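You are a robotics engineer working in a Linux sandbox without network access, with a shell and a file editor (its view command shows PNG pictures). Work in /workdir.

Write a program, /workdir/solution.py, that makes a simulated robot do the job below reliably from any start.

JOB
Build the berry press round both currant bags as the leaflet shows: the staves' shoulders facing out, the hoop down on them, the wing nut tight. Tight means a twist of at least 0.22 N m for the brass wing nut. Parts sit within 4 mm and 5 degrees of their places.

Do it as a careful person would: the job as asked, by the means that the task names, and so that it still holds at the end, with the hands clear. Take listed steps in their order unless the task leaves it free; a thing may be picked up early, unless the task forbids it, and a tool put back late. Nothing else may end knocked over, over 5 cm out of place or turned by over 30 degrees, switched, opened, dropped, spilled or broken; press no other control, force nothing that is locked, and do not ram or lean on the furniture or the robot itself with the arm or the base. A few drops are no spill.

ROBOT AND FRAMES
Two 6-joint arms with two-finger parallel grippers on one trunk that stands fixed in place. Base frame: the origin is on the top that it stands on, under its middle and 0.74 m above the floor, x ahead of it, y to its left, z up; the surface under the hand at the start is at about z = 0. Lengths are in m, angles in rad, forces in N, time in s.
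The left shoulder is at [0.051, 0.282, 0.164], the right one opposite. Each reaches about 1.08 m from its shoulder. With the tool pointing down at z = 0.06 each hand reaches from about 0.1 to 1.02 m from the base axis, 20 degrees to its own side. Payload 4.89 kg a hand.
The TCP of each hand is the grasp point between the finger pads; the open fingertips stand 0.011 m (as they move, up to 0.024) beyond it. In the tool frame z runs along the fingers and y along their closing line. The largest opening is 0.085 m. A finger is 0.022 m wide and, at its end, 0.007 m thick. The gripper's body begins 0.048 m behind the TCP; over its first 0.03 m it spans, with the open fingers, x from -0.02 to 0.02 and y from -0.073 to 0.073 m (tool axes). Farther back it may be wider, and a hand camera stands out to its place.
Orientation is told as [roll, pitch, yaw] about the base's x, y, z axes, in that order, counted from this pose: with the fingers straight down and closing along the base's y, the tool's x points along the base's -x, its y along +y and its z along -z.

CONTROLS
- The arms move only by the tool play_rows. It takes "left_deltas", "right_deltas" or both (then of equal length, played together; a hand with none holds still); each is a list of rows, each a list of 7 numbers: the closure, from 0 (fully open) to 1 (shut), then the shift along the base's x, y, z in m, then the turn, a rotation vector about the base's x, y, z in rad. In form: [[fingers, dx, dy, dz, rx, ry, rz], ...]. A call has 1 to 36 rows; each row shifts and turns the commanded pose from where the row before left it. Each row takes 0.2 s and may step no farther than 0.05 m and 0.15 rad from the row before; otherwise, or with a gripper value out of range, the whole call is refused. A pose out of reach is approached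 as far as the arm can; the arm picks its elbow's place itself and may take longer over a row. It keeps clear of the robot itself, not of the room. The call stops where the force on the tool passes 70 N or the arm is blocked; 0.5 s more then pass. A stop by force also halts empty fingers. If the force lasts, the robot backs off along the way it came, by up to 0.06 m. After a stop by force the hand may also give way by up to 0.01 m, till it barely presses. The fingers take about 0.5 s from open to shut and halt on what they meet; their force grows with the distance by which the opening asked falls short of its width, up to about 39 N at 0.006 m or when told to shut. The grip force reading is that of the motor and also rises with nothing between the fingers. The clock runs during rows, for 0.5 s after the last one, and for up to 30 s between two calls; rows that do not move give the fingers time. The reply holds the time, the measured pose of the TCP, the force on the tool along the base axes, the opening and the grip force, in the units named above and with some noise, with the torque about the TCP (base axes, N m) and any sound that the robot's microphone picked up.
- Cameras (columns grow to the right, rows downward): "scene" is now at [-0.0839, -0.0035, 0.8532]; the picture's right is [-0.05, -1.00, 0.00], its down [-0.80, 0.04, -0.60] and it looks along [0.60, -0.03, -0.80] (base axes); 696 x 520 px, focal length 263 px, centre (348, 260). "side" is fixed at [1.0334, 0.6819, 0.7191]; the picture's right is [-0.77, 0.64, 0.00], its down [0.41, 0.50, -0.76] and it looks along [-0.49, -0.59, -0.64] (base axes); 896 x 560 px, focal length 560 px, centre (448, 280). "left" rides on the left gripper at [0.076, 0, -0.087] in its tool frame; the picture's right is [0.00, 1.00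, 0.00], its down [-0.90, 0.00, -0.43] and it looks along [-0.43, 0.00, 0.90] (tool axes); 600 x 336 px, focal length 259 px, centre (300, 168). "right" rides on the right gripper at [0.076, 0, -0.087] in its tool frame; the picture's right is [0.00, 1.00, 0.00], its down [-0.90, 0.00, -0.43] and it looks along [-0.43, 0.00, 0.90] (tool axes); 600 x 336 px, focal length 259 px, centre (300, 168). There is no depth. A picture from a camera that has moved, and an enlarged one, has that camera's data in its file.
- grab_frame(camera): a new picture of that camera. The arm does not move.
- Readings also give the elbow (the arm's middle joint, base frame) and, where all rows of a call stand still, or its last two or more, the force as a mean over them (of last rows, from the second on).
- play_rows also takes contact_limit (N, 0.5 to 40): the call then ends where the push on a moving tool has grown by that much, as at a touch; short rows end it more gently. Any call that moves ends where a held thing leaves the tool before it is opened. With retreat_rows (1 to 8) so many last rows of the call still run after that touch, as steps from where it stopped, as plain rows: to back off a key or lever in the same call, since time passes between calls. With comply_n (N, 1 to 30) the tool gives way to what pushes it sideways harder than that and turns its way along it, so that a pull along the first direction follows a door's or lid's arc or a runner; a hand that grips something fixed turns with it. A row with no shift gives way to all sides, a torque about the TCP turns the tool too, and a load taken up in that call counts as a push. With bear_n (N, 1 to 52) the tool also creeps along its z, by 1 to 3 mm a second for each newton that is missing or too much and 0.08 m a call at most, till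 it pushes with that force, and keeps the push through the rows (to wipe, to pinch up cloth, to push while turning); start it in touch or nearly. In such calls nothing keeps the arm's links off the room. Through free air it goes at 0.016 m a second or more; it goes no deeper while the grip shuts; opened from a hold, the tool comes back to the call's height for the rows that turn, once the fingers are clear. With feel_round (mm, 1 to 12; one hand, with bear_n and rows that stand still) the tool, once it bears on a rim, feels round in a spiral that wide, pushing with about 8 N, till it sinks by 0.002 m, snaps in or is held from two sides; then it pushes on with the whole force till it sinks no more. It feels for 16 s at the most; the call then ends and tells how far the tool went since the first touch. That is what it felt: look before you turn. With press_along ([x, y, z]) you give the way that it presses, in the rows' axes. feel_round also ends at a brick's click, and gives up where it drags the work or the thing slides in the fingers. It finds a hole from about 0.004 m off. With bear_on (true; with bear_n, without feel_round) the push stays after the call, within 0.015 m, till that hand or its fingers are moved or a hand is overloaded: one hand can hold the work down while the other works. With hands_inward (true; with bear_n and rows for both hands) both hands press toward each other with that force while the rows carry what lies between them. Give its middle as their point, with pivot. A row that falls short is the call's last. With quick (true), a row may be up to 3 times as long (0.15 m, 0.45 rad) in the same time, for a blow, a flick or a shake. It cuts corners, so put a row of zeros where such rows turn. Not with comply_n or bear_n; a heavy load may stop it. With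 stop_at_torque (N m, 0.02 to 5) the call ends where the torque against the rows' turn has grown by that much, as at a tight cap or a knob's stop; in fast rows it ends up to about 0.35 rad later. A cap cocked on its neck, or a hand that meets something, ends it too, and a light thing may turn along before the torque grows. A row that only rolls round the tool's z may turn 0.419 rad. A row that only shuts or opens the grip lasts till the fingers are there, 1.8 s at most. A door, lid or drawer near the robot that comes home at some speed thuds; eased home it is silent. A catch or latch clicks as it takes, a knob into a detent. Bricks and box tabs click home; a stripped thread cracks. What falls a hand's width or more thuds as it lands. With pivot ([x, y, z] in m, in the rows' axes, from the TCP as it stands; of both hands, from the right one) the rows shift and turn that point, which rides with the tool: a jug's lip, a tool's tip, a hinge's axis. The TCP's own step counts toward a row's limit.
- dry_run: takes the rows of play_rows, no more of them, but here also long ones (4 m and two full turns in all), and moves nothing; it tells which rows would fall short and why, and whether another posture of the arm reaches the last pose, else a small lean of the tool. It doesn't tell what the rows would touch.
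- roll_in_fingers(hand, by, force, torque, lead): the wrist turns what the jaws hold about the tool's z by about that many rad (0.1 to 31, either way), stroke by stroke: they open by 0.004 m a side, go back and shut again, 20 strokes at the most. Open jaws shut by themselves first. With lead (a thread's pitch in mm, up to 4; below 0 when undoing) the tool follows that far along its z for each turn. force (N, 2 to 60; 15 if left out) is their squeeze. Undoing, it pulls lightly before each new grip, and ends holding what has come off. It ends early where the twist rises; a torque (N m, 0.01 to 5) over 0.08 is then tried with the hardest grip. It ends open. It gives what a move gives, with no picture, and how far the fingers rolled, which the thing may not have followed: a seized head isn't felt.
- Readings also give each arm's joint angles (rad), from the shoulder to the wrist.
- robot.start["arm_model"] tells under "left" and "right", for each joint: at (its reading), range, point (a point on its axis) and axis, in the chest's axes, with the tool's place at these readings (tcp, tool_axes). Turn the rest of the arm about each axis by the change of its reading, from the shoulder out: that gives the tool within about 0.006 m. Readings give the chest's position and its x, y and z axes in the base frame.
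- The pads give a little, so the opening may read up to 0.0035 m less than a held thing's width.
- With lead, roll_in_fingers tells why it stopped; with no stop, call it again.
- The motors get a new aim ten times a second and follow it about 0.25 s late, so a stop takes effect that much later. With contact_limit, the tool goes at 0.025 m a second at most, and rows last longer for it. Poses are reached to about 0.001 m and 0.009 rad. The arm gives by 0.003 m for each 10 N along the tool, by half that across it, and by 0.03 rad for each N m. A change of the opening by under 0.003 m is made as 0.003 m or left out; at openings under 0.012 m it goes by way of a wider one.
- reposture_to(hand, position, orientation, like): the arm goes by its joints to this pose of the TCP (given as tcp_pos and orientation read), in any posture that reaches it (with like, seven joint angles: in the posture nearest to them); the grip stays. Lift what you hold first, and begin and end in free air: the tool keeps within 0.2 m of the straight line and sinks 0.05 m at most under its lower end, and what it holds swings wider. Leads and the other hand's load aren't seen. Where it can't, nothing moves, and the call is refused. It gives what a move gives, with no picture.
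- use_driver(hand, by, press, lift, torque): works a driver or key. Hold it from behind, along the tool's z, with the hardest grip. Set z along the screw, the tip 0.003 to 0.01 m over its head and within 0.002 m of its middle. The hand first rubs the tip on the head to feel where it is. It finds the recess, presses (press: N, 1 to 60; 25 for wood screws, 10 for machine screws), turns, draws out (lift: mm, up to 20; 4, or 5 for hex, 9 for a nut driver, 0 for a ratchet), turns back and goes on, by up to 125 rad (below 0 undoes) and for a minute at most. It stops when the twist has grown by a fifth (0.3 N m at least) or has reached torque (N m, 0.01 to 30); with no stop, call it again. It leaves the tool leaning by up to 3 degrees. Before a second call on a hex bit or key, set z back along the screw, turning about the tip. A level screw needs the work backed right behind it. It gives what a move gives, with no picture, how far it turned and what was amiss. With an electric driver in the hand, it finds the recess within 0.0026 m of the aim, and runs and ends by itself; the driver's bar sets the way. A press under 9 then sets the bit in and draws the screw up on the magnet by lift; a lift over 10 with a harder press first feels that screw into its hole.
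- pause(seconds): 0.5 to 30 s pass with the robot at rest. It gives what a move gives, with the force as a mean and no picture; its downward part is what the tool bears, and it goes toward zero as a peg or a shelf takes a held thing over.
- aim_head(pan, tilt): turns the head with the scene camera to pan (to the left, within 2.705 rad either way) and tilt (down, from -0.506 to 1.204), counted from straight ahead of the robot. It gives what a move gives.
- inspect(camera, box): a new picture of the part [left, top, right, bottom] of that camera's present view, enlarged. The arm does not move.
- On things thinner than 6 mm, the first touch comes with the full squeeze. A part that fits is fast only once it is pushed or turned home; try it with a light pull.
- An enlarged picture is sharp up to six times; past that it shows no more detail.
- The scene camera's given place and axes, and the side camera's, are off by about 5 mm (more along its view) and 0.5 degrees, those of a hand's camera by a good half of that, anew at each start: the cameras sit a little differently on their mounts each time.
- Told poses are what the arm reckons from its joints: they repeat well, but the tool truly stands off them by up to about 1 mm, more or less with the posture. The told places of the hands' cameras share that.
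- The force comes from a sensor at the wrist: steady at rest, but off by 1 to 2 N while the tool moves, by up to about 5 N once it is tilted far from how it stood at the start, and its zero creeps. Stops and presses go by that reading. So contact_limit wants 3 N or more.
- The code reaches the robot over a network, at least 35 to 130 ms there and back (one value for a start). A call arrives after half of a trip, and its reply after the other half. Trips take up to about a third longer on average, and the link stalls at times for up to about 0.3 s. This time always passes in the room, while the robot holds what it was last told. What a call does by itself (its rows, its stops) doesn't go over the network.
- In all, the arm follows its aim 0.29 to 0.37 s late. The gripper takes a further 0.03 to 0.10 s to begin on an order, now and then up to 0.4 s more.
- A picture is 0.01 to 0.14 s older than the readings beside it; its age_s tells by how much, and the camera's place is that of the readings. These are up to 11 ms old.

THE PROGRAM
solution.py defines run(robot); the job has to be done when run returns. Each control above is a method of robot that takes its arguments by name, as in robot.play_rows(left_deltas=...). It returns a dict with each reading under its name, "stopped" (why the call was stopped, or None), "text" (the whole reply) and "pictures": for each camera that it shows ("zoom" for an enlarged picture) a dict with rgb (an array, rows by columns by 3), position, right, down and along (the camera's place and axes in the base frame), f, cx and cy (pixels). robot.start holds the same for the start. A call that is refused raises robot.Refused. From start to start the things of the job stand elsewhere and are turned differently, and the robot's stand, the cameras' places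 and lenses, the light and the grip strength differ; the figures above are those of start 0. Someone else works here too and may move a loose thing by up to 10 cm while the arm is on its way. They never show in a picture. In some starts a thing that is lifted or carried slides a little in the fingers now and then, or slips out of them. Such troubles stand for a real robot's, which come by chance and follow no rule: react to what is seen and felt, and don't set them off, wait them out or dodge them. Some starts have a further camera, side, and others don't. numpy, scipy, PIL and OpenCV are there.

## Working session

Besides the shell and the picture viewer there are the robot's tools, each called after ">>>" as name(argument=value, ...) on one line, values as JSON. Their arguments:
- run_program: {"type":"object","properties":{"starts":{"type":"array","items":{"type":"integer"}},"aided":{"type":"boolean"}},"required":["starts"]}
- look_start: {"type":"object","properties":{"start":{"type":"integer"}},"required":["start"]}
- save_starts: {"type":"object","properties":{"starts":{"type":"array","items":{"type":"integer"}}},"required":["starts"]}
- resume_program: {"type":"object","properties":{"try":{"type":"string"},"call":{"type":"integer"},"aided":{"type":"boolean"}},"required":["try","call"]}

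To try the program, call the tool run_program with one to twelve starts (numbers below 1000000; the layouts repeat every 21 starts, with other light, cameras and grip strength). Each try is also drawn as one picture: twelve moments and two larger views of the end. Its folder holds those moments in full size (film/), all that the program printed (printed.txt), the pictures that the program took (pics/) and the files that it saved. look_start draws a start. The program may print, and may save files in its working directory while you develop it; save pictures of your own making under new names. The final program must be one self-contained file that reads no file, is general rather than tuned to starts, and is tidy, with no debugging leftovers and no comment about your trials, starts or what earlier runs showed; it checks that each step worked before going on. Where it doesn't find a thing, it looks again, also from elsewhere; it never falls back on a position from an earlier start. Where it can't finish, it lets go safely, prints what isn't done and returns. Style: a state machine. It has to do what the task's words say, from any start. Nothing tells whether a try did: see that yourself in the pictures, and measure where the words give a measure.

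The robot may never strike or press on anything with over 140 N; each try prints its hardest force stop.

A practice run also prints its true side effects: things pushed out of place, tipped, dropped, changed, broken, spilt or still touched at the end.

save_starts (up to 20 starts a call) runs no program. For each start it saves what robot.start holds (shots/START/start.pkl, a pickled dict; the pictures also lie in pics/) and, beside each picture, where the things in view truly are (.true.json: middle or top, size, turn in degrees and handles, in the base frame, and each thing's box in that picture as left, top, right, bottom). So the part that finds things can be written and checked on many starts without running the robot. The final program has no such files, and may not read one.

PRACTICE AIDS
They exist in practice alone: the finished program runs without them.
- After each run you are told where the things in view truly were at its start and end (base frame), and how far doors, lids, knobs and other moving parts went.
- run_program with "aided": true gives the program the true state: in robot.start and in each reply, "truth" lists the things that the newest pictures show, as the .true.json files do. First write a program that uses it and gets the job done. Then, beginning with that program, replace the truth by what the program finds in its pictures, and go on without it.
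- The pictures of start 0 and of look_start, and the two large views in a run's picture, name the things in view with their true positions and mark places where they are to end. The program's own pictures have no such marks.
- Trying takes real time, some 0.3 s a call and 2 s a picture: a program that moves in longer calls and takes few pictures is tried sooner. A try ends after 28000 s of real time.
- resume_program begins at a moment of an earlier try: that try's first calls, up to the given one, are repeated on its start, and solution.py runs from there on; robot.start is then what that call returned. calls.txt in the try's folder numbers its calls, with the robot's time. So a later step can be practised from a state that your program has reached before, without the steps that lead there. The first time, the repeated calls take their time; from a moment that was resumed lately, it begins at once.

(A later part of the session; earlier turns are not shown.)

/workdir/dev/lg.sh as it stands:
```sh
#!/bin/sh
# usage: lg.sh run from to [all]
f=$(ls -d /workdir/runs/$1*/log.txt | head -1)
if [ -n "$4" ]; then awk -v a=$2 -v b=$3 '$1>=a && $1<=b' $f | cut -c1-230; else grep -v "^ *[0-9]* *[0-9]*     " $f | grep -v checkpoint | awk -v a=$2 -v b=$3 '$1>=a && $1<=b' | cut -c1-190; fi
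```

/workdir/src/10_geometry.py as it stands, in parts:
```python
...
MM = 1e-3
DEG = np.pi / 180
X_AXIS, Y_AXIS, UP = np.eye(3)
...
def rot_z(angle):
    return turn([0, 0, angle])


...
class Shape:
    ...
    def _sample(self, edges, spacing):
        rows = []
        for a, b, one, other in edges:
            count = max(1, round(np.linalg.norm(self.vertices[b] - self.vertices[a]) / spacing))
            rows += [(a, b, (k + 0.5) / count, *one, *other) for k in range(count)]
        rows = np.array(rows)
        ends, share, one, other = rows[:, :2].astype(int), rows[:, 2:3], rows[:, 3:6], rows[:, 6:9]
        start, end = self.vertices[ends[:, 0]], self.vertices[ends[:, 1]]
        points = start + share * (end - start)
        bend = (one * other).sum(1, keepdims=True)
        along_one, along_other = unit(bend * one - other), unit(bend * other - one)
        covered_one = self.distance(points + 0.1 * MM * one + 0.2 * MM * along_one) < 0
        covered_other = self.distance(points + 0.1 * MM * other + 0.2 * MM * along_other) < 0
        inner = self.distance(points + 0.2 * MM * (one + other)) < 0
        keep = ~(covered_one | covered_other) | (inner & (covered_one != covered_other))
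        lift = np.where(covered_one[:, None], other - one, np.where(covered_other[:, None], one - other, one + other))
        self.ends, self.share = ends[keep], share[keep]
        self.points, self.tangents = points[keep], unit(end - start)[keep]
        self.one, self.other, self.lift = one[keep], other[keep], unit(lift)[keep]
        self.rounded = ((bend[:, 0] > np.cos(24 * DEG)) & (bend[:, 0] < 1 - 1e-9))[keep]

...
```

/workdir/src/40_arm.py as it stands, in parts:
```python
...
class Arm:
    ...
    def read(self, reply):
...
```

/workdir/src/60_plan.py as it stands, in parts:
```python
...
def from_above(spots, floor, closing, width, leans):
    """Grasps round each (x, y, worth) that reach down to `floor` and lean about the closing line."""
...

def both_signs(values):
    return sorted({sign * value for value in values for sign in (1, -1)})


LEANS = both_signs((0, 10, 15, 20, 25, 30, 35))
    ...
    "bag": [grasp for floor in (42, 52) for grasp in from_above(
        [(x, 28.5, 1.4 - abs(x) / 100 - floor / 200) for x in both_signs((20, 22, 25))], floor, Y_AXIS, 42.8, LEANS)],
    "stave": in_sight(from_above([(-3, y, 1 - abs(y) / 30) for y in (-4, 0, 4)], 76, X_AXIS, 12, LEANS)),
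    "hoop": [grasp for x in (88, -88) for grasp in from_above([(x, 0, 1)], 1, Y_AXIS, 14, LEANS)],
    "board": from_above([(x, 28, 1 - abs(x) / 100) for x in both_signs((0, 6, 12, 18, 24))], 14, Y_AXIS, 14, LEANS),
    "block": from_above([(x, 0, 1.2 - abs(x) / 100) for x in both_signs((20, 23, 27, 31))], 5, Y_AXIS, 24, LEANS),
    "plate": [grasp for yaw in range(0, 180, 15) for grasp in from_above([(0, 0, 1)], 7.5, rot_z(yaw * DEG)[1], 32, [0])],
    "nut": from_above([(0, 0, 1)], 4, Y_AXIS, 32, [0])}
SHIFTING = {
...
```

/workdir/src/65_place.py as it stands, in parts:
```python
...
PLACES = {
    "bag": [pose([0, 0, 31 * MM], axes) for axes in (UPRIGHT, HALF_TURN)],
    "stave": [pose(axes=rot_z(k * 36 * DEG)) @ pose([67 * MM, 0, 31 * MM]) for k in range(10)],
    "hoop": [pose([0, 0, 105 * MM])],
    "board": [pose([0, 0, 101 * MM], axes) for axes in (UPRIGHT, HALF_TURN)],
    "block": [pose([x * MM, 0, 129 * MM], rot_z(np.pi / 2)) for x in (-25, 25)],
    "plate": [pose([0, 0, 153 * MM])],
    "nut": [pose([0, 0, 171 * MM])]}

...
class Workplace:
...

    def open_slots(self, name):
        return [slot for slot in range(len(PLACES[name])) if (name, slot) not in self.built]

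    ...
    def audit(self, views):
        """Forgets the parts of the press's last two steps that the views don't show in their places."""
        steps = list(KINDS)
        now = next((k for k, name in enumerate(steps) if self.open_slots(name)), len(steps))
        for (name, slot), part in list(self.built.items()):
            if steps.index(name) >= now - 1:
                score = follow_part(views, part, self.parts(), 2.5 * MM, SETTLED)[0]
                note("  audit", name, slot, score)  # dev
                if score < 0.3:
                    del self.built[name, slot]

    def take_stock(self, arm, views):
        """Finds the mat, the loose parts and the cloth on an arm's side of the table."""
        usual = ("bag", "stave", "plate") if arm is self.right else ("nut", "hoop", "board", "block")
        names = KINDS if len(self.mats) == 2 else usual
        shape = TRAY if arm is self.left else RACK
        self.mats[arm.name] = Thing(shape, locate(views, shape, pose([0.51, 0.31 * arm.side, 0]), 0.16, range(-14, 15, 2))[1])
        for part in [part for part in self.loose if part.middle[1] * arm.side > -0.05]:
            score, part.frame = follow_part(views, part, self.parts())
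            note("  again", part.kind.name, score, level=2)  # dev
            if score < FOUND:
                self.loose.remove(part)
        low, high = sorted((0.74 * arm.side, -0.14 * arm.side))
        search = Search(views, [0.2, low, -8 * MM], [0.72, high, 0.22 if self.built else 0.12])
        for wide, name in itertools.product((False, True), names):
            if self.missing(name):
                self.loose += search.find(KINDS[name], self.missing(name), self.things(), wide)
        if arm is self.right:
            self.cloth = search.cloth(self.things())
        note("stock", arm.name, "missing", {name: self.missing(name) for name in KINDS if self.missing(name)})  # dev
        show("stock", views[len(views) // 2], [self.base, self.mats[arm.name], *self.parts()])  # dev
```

```bash
cd /workdir; dev/lg.sh 015_start12 657 760 all | head -120; cat runs/016_start12/printed.txt | head -100
```

```text
 657   749   seen 0.766 [0.483 0.268 -0.205] 0.383 tilt 0.189 z 152.7
 657   749   misfit 0.223 0.535
 657   749 checkpoint  18
 657   750 == nut 0 left [0.462 0.244 0.025] merit 0.774 16 10 t 1139.9
 658   751     right 18 {} at [340.0 -560.1 479.7] roll 0.912 F [0.4 -0.5 0.3] T [0.08 0.11 0] w 42 None
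 659   752     left 3 {} at [340.2 559.8 479.6] roll -0.91 F [0.1 -1.4 -0.7] T [0.2 -0.02 -0.01] w 47.6 None
 660   755     left 27 {} at [411.3 243.6 136.2] roll 1.69 F [-0.2 -0.6 -0.1] T [0.11 -0.02 0.02] w 47.6 None
 661   755   seen 0.859 [-0.702 -0.16 0.099] 0.227 tilt 0.232 z 8.74
 662   756     left 6 {} at [462.2 244.5 73.2] roll 1.67 F [-0.4 -0.9 -0.5] T [0.14 -0.06 0] w 47.6 None
 663   757     left 4 {'contact_limit': 8} at [461.9 243.5 66.6] roll 1.67 F [-0.1 -0.7 0] T [0.1 -0.01 0.01] w 47.6 None
 664   757   seen 0.874 [0.135 0.08 -0.17] 0.358 tilt 0.29 z 8.55
 665   758     left 4 {} at [460.9 243.3 66.7] roll 1.68 F [0 -0.6 -0.5] T [0.11 0.02 -0.02] w 47.6 None
 666   759     left 8 {'contact_limit': 6} at [462.0 243.7 37.1] roll 1.68 F [-0.1 -0.6 -0.1] T [0.09 -0.03 0.01] w 47.6 None
 667   761     left 3 {} at [461.8 243.7 37.1] roll 1.68 F [-1.2 -0.7 0.1] T [0.11 -0.01 0.01] w 30.4 None
 667   761   gripped -1.6 38.7 [-1.2 -0.7 0.1]
 668   762     left 5 {'contact_limit': 20} at [462.4 243.6 56.5] roll 1.68 F [-0.4 -0.7 -2.8] T [0.11 -0.06 0] w 30.4 None
 669   767     left 21 {} at [461.7 -0.3 245.9] roll 2.9 F [-0.1 -0.1 -2] T [0.04 -0.03 -0.02] w 30.4 None
 670   768   in hand 0.848 0.755 [1.2 -1.1 0] [-0.084 -0.027 -0.128] 30.4
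 671   768   base 0.813 [1.5 1.3 -0.2] 0.0205
 672   769     left 4 {} at [461.6 0.8 245.3] roll 2.9 F [-0.1 -0.7 -2.3] T [0.12 -0.01 0.01] w 30.4 None
 673   771     left 4 {'contact_limit': 8} at [461.7 1.6 229.8] roll 2.89 F [0 -0.9 -2] T [0.17 -0.01 0.02] w 30.4 None
 674   773     left 9 {'contact_limit': 6} at [461.7 1.3 218.7] roll 2.89 F [0 -0.6 -2.1] T [0.06 0.01 0.01] w 30.4 None
 674   773   lowered [-0.2 0.2 -4.8] [0 -0.6 -2.1] [0.06 0.01 0.01] False
 674   773 checkpoint nut 18
 675   779     left 15 {'bear_n': 4} at [462.4 -0.1 209.4] roll -0.00683 F [0.9 -6.8 1.1] T [-0.31 0.07 0.06] w 30.4 None
 676   786     left 15 {'bear_n': 4} at [461.2 0.6 208.5] roll -2.9 F [-2.9 -4.6 2.2] T [0.15 0 0.03] w 30.4 None
 677   790     left 11 {'contact_limit': 7} at [461.2 0.5 208.5] roll -2.9 F [0.5 -1.6 -3.2] T [0.09 -0.01 0] w 30.4 stopped in row 11 (left hand): the force on the tool changed by as much as was asked; the commanded pose now lies
 678   791     left 3 {} at [462.5 1.5 208.8] roll -2.9 F [-0.2 -0.5 -0.6] T [0.06 -0.05 0.01] w 46 None
 679   792     left 4 {} at [461.9 1.4 248.3] roll -2.9 F [0 -0.9 -0.6] T [0.12 0 -0.01] w 46 None
 680   793     left 15 {} at [462.2 1.4 248.2] roll 2.89 F [-0.1 -0.8 -0.3] T [0.12 0 0.02] w 46 None
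 681   794   seen 0.847 [0.433 -0.61 0.038] 0.502 tilt 0.699 z 179.8
 683   795     left 4 {} at [463.2 1.1 248.4] roll 2.9 F [-0.1 -0.7 -0.3] T [0.11 0 0.03] w 46 None
 684   796     left 9 {'contact_limit': 8} at [463.4 0 207.7] roll 2.89 F [0.1 -0.7 -0.1] T [0.11 -0.02 0.01] w 46 None
 685   798     left 3 {} at [462.7 -0.5 208.3] roll 2.89 F [-2.1 -3 0.8] T [0.11 -0.02 0] w 31.2 None
 686   806     left 20 {'bear_n': 3, 'stop_at_torque': 0.33} at [462.0 0.3 206.5] roll -2.9 F [-3.4 -0.1 2.8] T [0.14 0.02 0.05] w 30.4 None
 686   806   stroke 1 [462.1 1.1 178.2] -2.9 [-3.4 -0.1 2.8] [0.14 0.02 0.05] None
 687   808     left 3 {} at [462.0 0.3 206.5] roll -2.9 F [0.2 -0.5 0] T [0.09 0.02 0.02] w 46 None
 688   809     left 4 {} at [462.9 0.2 245.9] roll -2.9 F [0 -0.6 -0.6] T [0.1 0 -0.01] w 46 None
 689   811     left 11 {} at [462.7 0.1 245.6] roll 1.26 F [0 -0.7 -0.7] T [0.11 0.01 0.01] w 46 None
 690   811   seen 0.576 [2.1 -0.5 0.1] 0.792 tilt 0.735 z 178.1
 692   812     left 4 {} at [463.9 1 246.9] roll 1.26 F [0 -1 -0.7] T [0.14 0.01 0.01] w 46 None
 693   814     left 9 {'contact_limit': 8} at [464.6 1 206.0] roll 1.26 F [-0.2 -0.8 -0.2] T [0.12 -0.03 0.01] w 46 None
 694   816     left 3 {} at [464.1 1.6 206.3] roll 1.26 F [-0.8 3.2 0.1] T [0.07 -0.04 0.01] w 31.6 None
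 695   822     left 14 {'bear_n': 3, 'stop_at_torque': 0.33} at [460.3 0.8 204.7] roll -2.9 F [-14.6 -1.7 4.1] T [0.35 0.24 0.03] w 31.6 None
 695   822   stroke 2 [460.5 1.6 176.7] -2.9 [-14.6 -1.7 4.1] [0.35 0.24 0.03] None
 696   824     left 3 {} at [460.2 0.7 204.7] roll -2.9 F [0.3 -1 -0.4] T [0.16 0.04 0.01] w 46 None
 697   825     left 4 {} at [464.6 0.9 244.3] roll -2.9 F [0.1 -0.7 -1.1] T [0.11 -0.01 0] w 46 None
 698   827     left 15 {} at [464.6 0.6 244.3] roll 2.91 F [0.1 -0.7 -0.2] T [0.1 0.02 0.02] w 46 None
 699   827   seen 0.553 [2.4 -0.5 0] 1.5 tilt 1.16 z 176.4
 701   828     left 4 {} at [463.5 0.6 245.1] roll 2.91 F [0.1 -0.7 -0.8] T [0.09 0.01 0] w 46 None
 702   829     left 9 {'contact_limit': 8} at [462.3 1 204.1] roll 2.9 F [-0.2 -0.4 -0.2] T [0.08 -0.02 0] w 46 None
 703   831     left 3 {} at [461.7 0.6 204.8] roll 2.9 F [-2.8 -3.3 -0.1] T [0.07 0 0.03] w 30.8 None
 704   840     left 20 {'bear_n': 3, 'stop_at_torque': 0.33} at [461.6 0.3 203.0] roll -2.9 F [-3.5 -3.1 1.8] T [0.14 -0.02 0.06] w 30.4 None
 704   840   stroke 3 [462.5 1.5 175.0] -2.9 [-3.5 -3.1 1.8] [0.14 -0.02 0.06] None
 705   842     left 3 {} at [461.6 0.3 203.0] roll -2.9 F [-0.3 -0.8 -0.4] T [0.12 -0.04 0.02] w 46 None
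 706   843     left 4 {} at [462.8 1.3 241.6] roll -2.9 F [-0.4 -0.6 -0.8] T [0.1 -0.06 0] w 46 None
 707   845     left 15 {} at [462.6 1.3 241.3] roll 2.9 F [-0.6 -1 -0.5] T [0.15 -0.06 -0.02] w 46 None
 708   845   seen 0.565 [0.664 -0.379 0.062] 0.314 tilt 1.19 z 174.7
 710   847     left 4 {} at [464.1 0.1 243.3] roll 2.9 F [-0.2 -0.7 -0.8] T [0.11 -0.05 0] w 46 None
 711   848     left 9 {'contact_limit': 8} at [462.8 0.8 202.8] roll 2.9 F [0.2 -0.6 -0.3] T [0.09 0.03 -0.01] w 46 None
 712   849     left 3 {} at [462.6 -0.2 203.3] roll 2.9 F [-2.6 -4.2 0] T [0.17 0 -0.02] w 31.2 None
 713   864     left 36 {'bear_n': 3, 'stop_at_torque': 0.33} at [462.8 -0 202.2] roll 0.0259 F [-4.1 -3.3 4] T [0.15 0 0.04] w 30.4 None
 713   864   stroke 4 [462.3 -1.6 173.9] 0.0259 [-4.1 -3.3 4] [0.15 0 0.04] None
 714   883     left 36 {'bear_n': 3, 'stop_at_torque': 0.33} at [461.8 0.3 201.4] roll -2.85 F [-6.4 -3.6 2.1] T [0.41 0.23 0.07] w 30.4 None
 714   883   stroke 4 [461.2 1.9 173.1] -2.85 [-6.4 -3.6 2.1] [0.41 0.23 0.07] None
 715   885     left 3 {} at [461.8 0.2 201.4] roll -2.85 F [0.2 -0.8 -0.3] T [0.11 0.05 0.02] w 46 None
 716   886     left 4 {} at [463.1 1.3 240.5] roll -2.85 F [-0.3 -0.7 -0.8] T [0.09 -0.02 0.02] w 46 None
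 717   887     left 11 {} at [463.7 1.3 240.0] roll 1.22 F [0.1 -0.7 -0.8] T [0.12 0.02 -0.01] w 46 None
 718   888   seen 0.547 [2.4 -0.8 0.1] 0.75 tilt 1.82 z 172.8
 720   889     left 4 {} at [464.3 1.1 241.4] roll 1.22 F [-0.3 -0.9 -0.7] T [0.11 -0.06 -0.03] w 46 None
 721   890     left 9 {'contact_limit': 8} at [464.5 0.2 201.6] roll 1.22 F [-0.1 -0.5 -0.1] T [0.07 -0.01 -0.01] w 46 None
 722   893     left 3 {} at [463.6 1.3 202.0] roll 1.22 F [-3.8 3 3.1] T [0.32 0.1 0.01] w 32 None
 723   910     left 36 {'bear_n': 3, 'stop_at_torque': 0.33} at [461.2 -1.5 201.0] roll -1.66 F [-10.2 -5.2 3.9] T [-0.14 -0.07 0.04] w 32 None
 723   910   stroke 5 [460.7 -1.2 172.3] -1.66 [-10.2 -5.2 3.9] [-0.14 -0.07 0.04] None
 724   918     left 16 {'bear_n': 3, 'stop_at_torque': 0.33} at [460.8 0.8 200.6] roll -2.9 F [-12.5 -0.3 2.2] T [0.4 0.17 0.04] w 32 None
 724   918   stroke 5 [460.4 1.3 171.9] -2.9 [-12.5 -0.3 2.2] [0.4 0.17 0.04] None
 725   920     left 3 {} at [460.8 0.8 200.6] roll -2.9 F [0.1 -1 -0.4] T [0.15 0 0] w 46.4 None
 726   921     left 4 {} at [464.6 0.7 240.6] roll -2.9 F [0.2 -0.9 -0.9] T [0.14 0.02 -0.01] w 46.4 None
 727   922     left 15 {} at [464.5 0.2 240.3] roll 2.9 F [0.2 -0.6 -0.2] T [0.08 0.02 0] w 46.4 None
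 728   923   seen 0.576 [2.7 -0.8 0.1] 0.361 tilt 1 z 171.7
 730   924     left 4 {} at [463.3 1.2 240.1] roll 2.9 F [0.1 -0.7 -0.4] T [0.11 -0.01 0] w 46.4 None
 731   925     left 9 {'contact_limit': 8} at [463.4 1 200.3] roll 2.9 F [0.1 -0.9 -0.1] T [0.13 -0.02 0.03] w 46.4 None
 732   928     left 3 {} at [462.2 0.1 200.8] roll 2.9 F [-2.9 -3.7 2.5] T [-0.02 0.03 -0.04] w 31.6 None
 733   944     left 36 {'bear_n': 3, 'stop_at_torque': 0.33} at [462.1 0.3 199.8] roll 0.026 F [-3.4 -1.4 2.5] T [0.18 -0.1 -0.04] w 31.6 None
 733   944   stroke 6 [461.3 -0.6 171.0] 0.026 [-3.4 -1.4 2.5] [0.18 -0.1 -0.04] None
 734   962     left 36 {'bear_n': 3, 'stop_at_torque': 0.33} at [462.4 0.2 198.8] roll -2.85 F [-3.1 -4.9 1.8] T [0.31 -0.14 0.02] w 31.6 None
 734   962   stroke 6 [462.6 1.1 170.0] -2.85 [-3.1 -4.9 1.8] [0.31 -0.14 0.02] None
 735   964     left 3 {} at [462.3 0.1 198.8] roll -2.85 F [0 -0.8 -0.6] T [0.11 -0.03 -0.01] w 46 None
 736   964     left 4 {} at [463.4 1.1 236.9] roll -2.86 F [-0.2 -0.6 -1] T [0.08 -0.04 -0.01] w 46 None
 737   966     left 15 {} at [463.4 1 236.9] roll 2.9 F [-0.3 -0.9 -0.2] T [0.15 -0.04 0.01] w 46 None
 738   967   seen 0.561 [0.432 -0.475 0.163] 0.364 tilt 0.956 z 169.9
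 740   968     left 4 {} at [463.4 1.1 237.8] roll 2.9 F [0 -0.7 -0.5] T [0.12 0 0] w 46 None
 741   969     left 8 {'contact_limit': 8} at [463.2 0.8 198.5] roll 2.9 F [0 -0.6 -0.1] T [0.07 -0.03 0] w 46 None
 742   971     left 3 {} at [462.4 -0.3 198.6] roll 2.9 F [-3.2 -2.8 0.9] T [0 0.09 -0.04] w 30.8 None
 743   985     left 36 {'bear_n': 3, 'stop_at_torque': 0.33} at [462.1 0.2 198.0] roll 0.772 F [0.8 -2.2 -0.4] T [0.07 -0.1 -0.17] w 30.4 stopped in row 28 (left hand): the torque grew by the amount asked; the commanded pose is no
 743   985   stroke 7 [462.2 -1 169.5] 0.772 [0.8 -2.2 -0.4] [0.07 -0.1 -0.17] stopped in row 28 (left hand): the torque grew by the amount asked; the commanded pose is now the measured one
 743   985 checkpoint tight 18
 744   987     left 2 {} at [462.1 0.2 198.0] roll 0.769 F [-0.9 0.2 1.6] T [0.18 0.17 0.21] w 30.4 None
 744   987   torque 0.769 [-0.9 0.2 1.6] [0.18 0.17 0.21]
 745   989     left 2 {} at [462.1 0.2 198.0] roll 0.766 F [0.4 -1.4 -0.3] T [-0.2 -0.14 0.1] w 30.4 None
 745   989   torque 0.766 [0.4 -1.4 -0.3] [-0.2 -0.14 0.1]
 746   992     left 2 {} at [462.1 0.2 197.9] roll 0.755 F [-0.3 -0.1 -0.2] T [-0.5 -0.1 0.22] w 30.4 None
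 746   992   torque 0.755 [-0.3 -0.1 -0.2] [-0.5 -0.1 0.22]
 747   995     left 2 {} at [462.1 0.2 197.9] roll 0.745 F [-0.2 -0.3 1.2] T [0.36 0.16 0.38] w 30.4 None
 747   995   torque 0.745 [-0.2 -0.3 1.2] [0.36 0.16 0.38]
 748   996     left 3 {} at [462.1 0.2 197.9] roll 0.736 F [-0.1 -0.8 -0.3] T [0.1 -0.02 -0.01] w 46 None
 749   997     left 5 {} at [462.2 0.1 278.0] roll 0.736 F [-0.1 -0.8 -0.8] T [0.14 -0.02 -0.01] w 46 None
 750   997   base 0.863 [0.582 -0.332 -0.177] -0.125
 750   997 checkpoint  19
 751   999     left 11 {} at [400.2 260.1 420.0] roll 0.0701 F [0 -1.1 -0.7] T [0.18 -0.01 -0.02] w 46 None
 752  1000     right 12 {} at [399.9 -259.5 419.8] roll -0.0798 F [-0.6 -1.4 1.2] T [0.2 -0.04 -0.01] w 42 None
 753  1002 leaflet 0.824 [0.283 0.003] 3.05
 754  1004     right 20 {} at [121.5 -156.3 315.9] roll 0.433 F [0.7 -1.1 2.8] T [0.1 0.29 0.07] w 42 None
 755  1005     right 3 {} at [121.6 -156.3 315.9] roll 0.434 F [0.9 -1 2.7] T [0.09 0.31 0.06] w 50 None
 756  1006     right 7 {'contact_limit': 8} at [149.8 -153.5 262.6] roll 0.553 F [0.7 -1.8 2.2] T [0.19 0.25 0.13] w 50 None
 757  1008     right 3 {} at [149.8 -153.5 262.6] roll 0.553 F [0.8 -0.9 2.7] T [0.06 0.1 0.21] w 3.2 None
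 758  1011     right 11 {'contact_limit': 15} at [141.1 -78.7 262.7] roll 0.402 F [0.3 -2.8 2.3] T [0.01 0.02 -0.04] w 2.7 None
 759  1011     right 3 {} at [141.2 -78.8 262.7] roll 0.408 F [1.1 -1.6 2] T [0.15 0.28 0.09] w 40 None
 760  1012     right 6 {} at [112.8 -80.4 315.4] roll 0.312 F [0.6 -0.4 1.4] T [0.02 0.2 0.01] w 40 None
still roll 2.901 z 198.5 Tz 0.01 [-2.1 -2.8 -0.2] [-0.04 0.15] 30.8 1376.9
still roll 2.901 z 198.5 Tz 0.01 [-2.1 -3.1 -0.2] [0.06 -0.08] 30.8 1378.2
still roll 2.901 z 198.5 Tz 0.02 [-3 -3.1 0.1] [0.13 -0.12] 30.8 1379.4
clock: 1379.4
left_tcp_pos: [0.4625, 0.0001, 0.1985]
left_orientation: [0.002, -0.003, 2.327]
left_force: [-3.0, -3.1, 0.1]
left_mean force: [-2.72, -2.82, 0.36]
left_wrist_torque: [0.13, -0.12, 0.02]
left_grip_width: 0.0308
left_gripper_force: 38.8
left_joint angles: [0.574, 0.236, 0.0, 1.689, 1.922, 1.569, 2.901]
left_elbow: [0.14, 0.36, 0.5771]
right_tcp_pos: [0.34, -0.5599, 0.48]
right_orientation: [0.001, 0.002, 0.007]
right_force: [0.5, -0.9, 0.2]
right_mean force: [0.31, -0.67, 0.16]
right_wrist_torque: [0.14, 0.13, -0.01]
right_grip_width: 0.042
right_gripper_force: 0.0
right_joint angles: [-0.906, -0.412, 0.0, 1.538, 1.122, 1.571, -0.913]
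right_elbow: [-0.0401, -0.2822, 0.553]
left joints allow a turn about the tool's z of: [5.934, -0.175]
chest position: [-0.0001, -0.0, 0.1639]
chest axes: [[1.0, 0.0, 0.0], [0.0, 1.0, 0.0], [0.0, 0.0, 1.0]]
head pan, tilt: [0.023, 0.969]
fast roll 1.291 z 198.1 Tz 0.02 [-0.8 -5.4 -0.4] [0.12 0.08] 30.4 1383.7
step roll 1.266 z 198.1 Tz 0.03 [-1.4 -5.3 -0.1] [0.47 0.33] 30.4 1385.8
step roll 1.237 z 198.1 Tz -0.01 [-3.2 -1.2 -0.4] [-0.18 -0.2] 30.4 1387.9
step roll 1.200 z 198.1 Tz 0.03 [-2.9 -1.5 -0.4] [0.26 0.2] 30.4 1390.0
step roll 1.178 z 198.1 Tz -0.04 [-2.2 -1.5 -0.1] [-0.16 -0.12] 30.4 1392.1
step roll 1.144 z 198.1 Tz 0.07 [-4.1 -0.4 0.1] [0.16 0.33] 30.4 1394.2
step roll 1.117 z 198.1 Tz 0.07 [-4.6 -0.3 -0.1] [0.17 0.26] 30.4 1396.3
step roll 1.086 z 198.1 Tz 0.01 [-3.6 -0.7 -0.5] [-0.38 -0.19] 30.4 1398.4
step roll 1.058 z 198.1 Tz 0.10 [-3.8 -1.1 0.8] [0.38 0.3] 30.4 1400.5
step roll 1.024 z 198.1 Tz 0.04 [-4.5 -0.1 -0.4] [-0.16 -0.04] 30.4 1402.6
step roll 0.999 z 198.1 Tz 0.02 [-2.8 -1.3 -0.6] [-0.06 -0.04] 30.4 1404.7
step roll 0.966 z 198.1 Tz 0.11 [-3 -1.4 -0.3] [0.33 0.25] 30.4 1406.8
step roll 0.937 z 198.1 Tz 0.08 [-2.8 -1.4 -0.2] [-0.1 -0.15] 30.4 1409.0
step roll 0.911 z 198.1 Tz 0.03 [-4.2 -0.1 -0.2] [-0.23 -0.03] 30.4 1411.4
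step roll 0.876 z 198.1 Tz 0.18 [-3.2 -1.5 -0.1] [0.61 0.31] 30.4 1413.5
step roll 0.853 z 198.1 Tz 0.22 [-4.3 -0.4 0] [0.36 0.31] 30.4 1415.6
step roll 0.820 z 198.1 Tz 0.28 [-4.2 -0.4 -0.4] [0.27 0.33] 30.4 1417.7
step roll 0.791 z 198.1 Tz 0.24 [-3.2 -1.6 -0.3] [0.67 0.2] 30.4 1419.8
step roll 0.760 z 198.1 Tz 0.14 [-3.7 -0.4 -0.5] [-0.42 0.03] 30.4 1421.9
step roll 0.732 z 198.1 Tz 0.19 [-3 -2.8 -0.4] [0.39 -0.04] 30.4 1424.0
step roll 0.705 z 198.1 Tz 0.26 [-4.2 0.3 0] [-0.34 0.09] 30.4 1426.1
step roll 0.676 z 198.1 Tz 0.31 [-3.6 -1.9 -0.1] [0.68 0.09] 30.4 1428.2
step roll 0.645 z 198.1 Tz 0.13 [-2.6 -2.2 -0.3] [0.13 0] 30.4 1430.6
step roll 0.616 z 198.1 Tz 0.38 [-3.5 -2.2 -0.1] [0.68 0.03] 30.4 1432.7
step roll 0.587 z 198.1 Tz 0.34 [-3.2 -0.9 -0.2] [-0.44 0.17] 30.4 1434.8
step roll 0.558 z 198.1 Tz 0.56 [-4 -0.9 0] [0.27 0.02] 30.8 1436.9
step roll 0.529 z 198.1 Tz 0.47 [-2.9 -0.9 0.2] [-0.19 0.26] 30.8 1439.0
step roll 0.497 z 198.3 Tz 0.49 [1.1 -1.5 0] [0.36 -0.08] 30.8 1442.0
step roll 0.471 z 198.3 Tz 0.62 [0.2 -1.6 -0.3] [0.21 -0.03] 31.2 1444.1
step roll 0.440 z 198.3 Tz 0.44 [0.7 -5.2 -0.2] [0.32 -0.08] 31.2 1446.2
step roll 0.411 z 198.3 Tz 0.56 [0 -4.3 -0.2] [-0.13 0.21] 31.2 1448.3
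step roll 0.384 z 198.3 Tz 0.65 [0.1 -4 -0.1] [-0.06 0.19] 31.6 1450.4
step roll 0.357 z 198.3 Tz 0.49 [-1.2 -1.2 -0.4] [-0.1 0.21] 31.6 1452.5
step roll 0.322 z 198.4 Tz 0.87 [-3.8 -1.2 -0.1] [0.44 -0.22] 31.6 1454.8
still roll 0.319 z 198.4 Tz 0.44 [-4.2 -1.1 -0.1] [0.05 0.19] 31.6 1456.0
still roll 0.317 z 198.4 Tz 0.75 [-4 -0.2 -0.1] [0.16 -0.11] 31.6 1457.3
open roll 0.305 z 198.7 Tz 0.02 [-0.2 -0.9 -0.4] [0.12 -0.04] 46 1460.8
shut roll 0.313 z 199.1 Tz 0.36 [0.1 3 0.6] [-0.07 0.33] 31.6 1468.0
back roll 0.323 z 199.1 Tz -0.02 [0.1 3 0.4] [0.13 0.17] 31.6 1470.1
back roll 0.339 z 199.1 Tz -0.04 [0.4 2.6 0.1] [0.38 -0.02] 31.2 1472.2
back roll 0.367 z 199.1 Tz 0.05 [1.6 3.2 0.1] [-0.01 0.18] 31.2 1474.3
back roll 0.388 z 199.2 Tz 0.03 [0.4 2.6 0.1] [0.21 0.06] 31.2 1476.4
back roll 0.409 z 199.1 Tz 0.04 [0.8 3 0] [-0.02 0.09] 30.8 1478.5
back roll 0.429 z 199.1 Tz 0.10 [2.8 2.9 -0.3] [0.35 -0.11] 30.8 1480.6
back roll 0.449 z 199.2 Tz -0.14 [2.5 2.8 0] [0.06 0.07] 30.4 1482.9
back roll 0.463 z 199.2 Tz 0.07 [1.9 3.5 1] [0.42 -0.15] 30.4 1485.0
back roll 0.475 z 199.1 Tz -0.24 [-0.8 4.3 0.5] [0.04 0.13] 30.4 1487.2
back roll 0.494 z 199.2 Tz -0.19 [-1.1 4 1.5] [0.27 0.18] 30.4 1489.3
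back roll 0.511 z 199.2 Tz -0.38 [0.3 2.6 0.5] [0.74 0.09] 30.4 1491.4
back roll 0.534 z 199.1 Tz -0.40 [-0.8 4.1 2.1] [0.43 0.15] 30.4 1493.5
back roll 0.550 z 199.2 Tz -0.49 [0.1 3.5 -0.2] [0.1 -0.06] 30.8 1495.6
back roll 0.575 z 199.2 Tz -0.49 [3.5 2.5 -0.4] [0.14 -0.06] 30.8 1497.7
back roll 0.589 z 199.2 Tz -0.47 [0.9 2.4 -0.3] [0.32 0.05] 30.8 1499.8
back roll 0.613 z 199.1 Tz -0.46 [1 2.7 -0.4] [0.14 -0.07] 30.8 1501.9
back roll 0.634 z 199.1 Tz -0.43 [3.6 2.5 0] [0.49 0.06] 30.8 1504.0
back roll 0.650 z 199.1 Tz -0.44 [-0.6 3.9 1.7] [0.38 0.09] 30.8 1506.1
back roll 0.674 z 199.1 Tz -0.37 [-1.4 4.5 1.8] [0.23 0.02] 30.8 1508.2
back roll 0.691 z 199.1 Tz -0.34 [-0.9 4.1 0.2] [0 -0.09] 30.8 1510.3
back roll 0.716 z 199.1 Tz -0.33 [-0.3 4.1 -0.2] [-0.02 -0.13] 30.8 1512.4
back roll 0.736 z 199.1 Tz -0.34 [-0.3 4.2 -0.1] [-0.1 -0.12] 30.8 1514.5
back roll 0.759 z 199.1 Tz -0.30 [3.7 2.7 -0.1] [0.14 -0.15] 30.8 1516.6
back roll 0.775 z 199.1 Tz -0.25 [0.8 3 0.1] [0.37 0.09] 30.8 1518.7
back roll 0.796 z 199.1 Tz -0.23 [0 3.3 0.7] [0.47 0.19] 30.8 1520.8
```

```bash
cd /workdir; python - <<'EOF'
import re
def sub(path, old, new, count=1):
    s = open(path).read()
    assert s.count(old) >= 1, (path, old)
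    open(path, 'w').write(s.replace(old, new, count))

# ---- places
s = open('src/65_place.py').read()
for a, b in (("[0, 0, 31 * MM]", "[0, 0, 30 * MM]"), ("[67 * MM, 0, 31 * MM]", "[67 * MM, 0, 30 * MM]"), ("101 * MM", "100 * MM"), ("129 * MM", "128 * MM"), ("153 * MM", "152 * MM"), ("171 * MM", "170 * MM")):
    assert a in s; s = s.replace(a, b)
open('src/65_place.py', 'w').write(s)
sub('src/65_place.py', '''    def open_slots(self, name):''', '''    def forget(self, part):
        self.loose = [other for other in self.loose if other is not part]

    def open_slots(self, name):''')
sub('src/65_place.py', '''            if steps.index(name) >= now - 1:''', '''            if steps.index(name) >= now - 1 and ("nut", 0) not in self.built:''')
sub('src/65_place.py', '''                self.loose.remove(part)
        low, high''', '''                self.forget(part)
        low, high''')

# ---- grasps
sub('src/60_plan.py', '''def both_signs(values):''', '''def facing_in(grasps):
    """The grasps whose camera is on the side of the part's middle, where the fingers don't hide it."""
    return [grasp for grasp in grasps if grasp.frame[:2, 0] @ grasp.frame[:2, 3] < 0]


def both_signs(values):''')
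sub('src/60_plan.py', '''[(x, 28.5, 1.4 - abs(x) / 100 - floor / 200) for x in both_signs((20, 22, 25))], floor, Y_AXIS, 42.8, LEANS)],''',
    '''[(x, 28.3, 1.7 - abs(x) / 50 - floor / 150) for x in both_signs((20, 22, 25))], floor, Y_AXIS, 42, LEANS)],''')
sub('src/60_plan.py', '''"hoop": [grasp for x in (88, -88) for grasp in from_above([(x, 0, 1)], 1, Y_AXIS, 14, LEANS)],''',
    '''"hoop": facing_in(from_above([(88, 0, 1), (-88, 0, 1)], 1, Y_AXIS, 14, LEANS)),''')
sub('src/60_plan.py', '''for yaw in range(0, 180, 15) for grasp in from_above([(0, 0, 1)], 7.5, rot_z(yaw * DEG)[1], 32, [0])],''',
    '''for yaw in range(0, 180, 36) for grasp in from_above([(0, 0, 1)], 7.5, rot_z(yaw * DEG)[1], 31, [0])],''')
sub('src/60_plan.py', '''"nut": from_above([(0, 0, 1)], 4, Y_AXIS, 32, [0])}''', '''"nut": from_above([(0, 0, 1)], 4, Y_AXIS, 31, [0])}''')
sub('src/10_geometry.py', '''        self.ends, self.share = ends[keep], share[keep]
''', '')
EOF
grep -n "\.share\b" src/*.py | head -20
```

```text
src/30_fit.py:99:        self.share = np.clip(np.linalg.norm(along, axis=1) * self.scale / MM, 0, 1)
src/30_fit.py:110:        share = self.share[::every] * every
src/30_fit.py:140:        return self.share * self.strength ** 2 * np.clip(1 - (miss / limit) ** 2, 0, 1) ** 2
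src/30_fit.py:163:    return sum(each.share @ each.agreement(frame) for each in edges) / (sum(each.share.sum() for each in edges) + 10)
```

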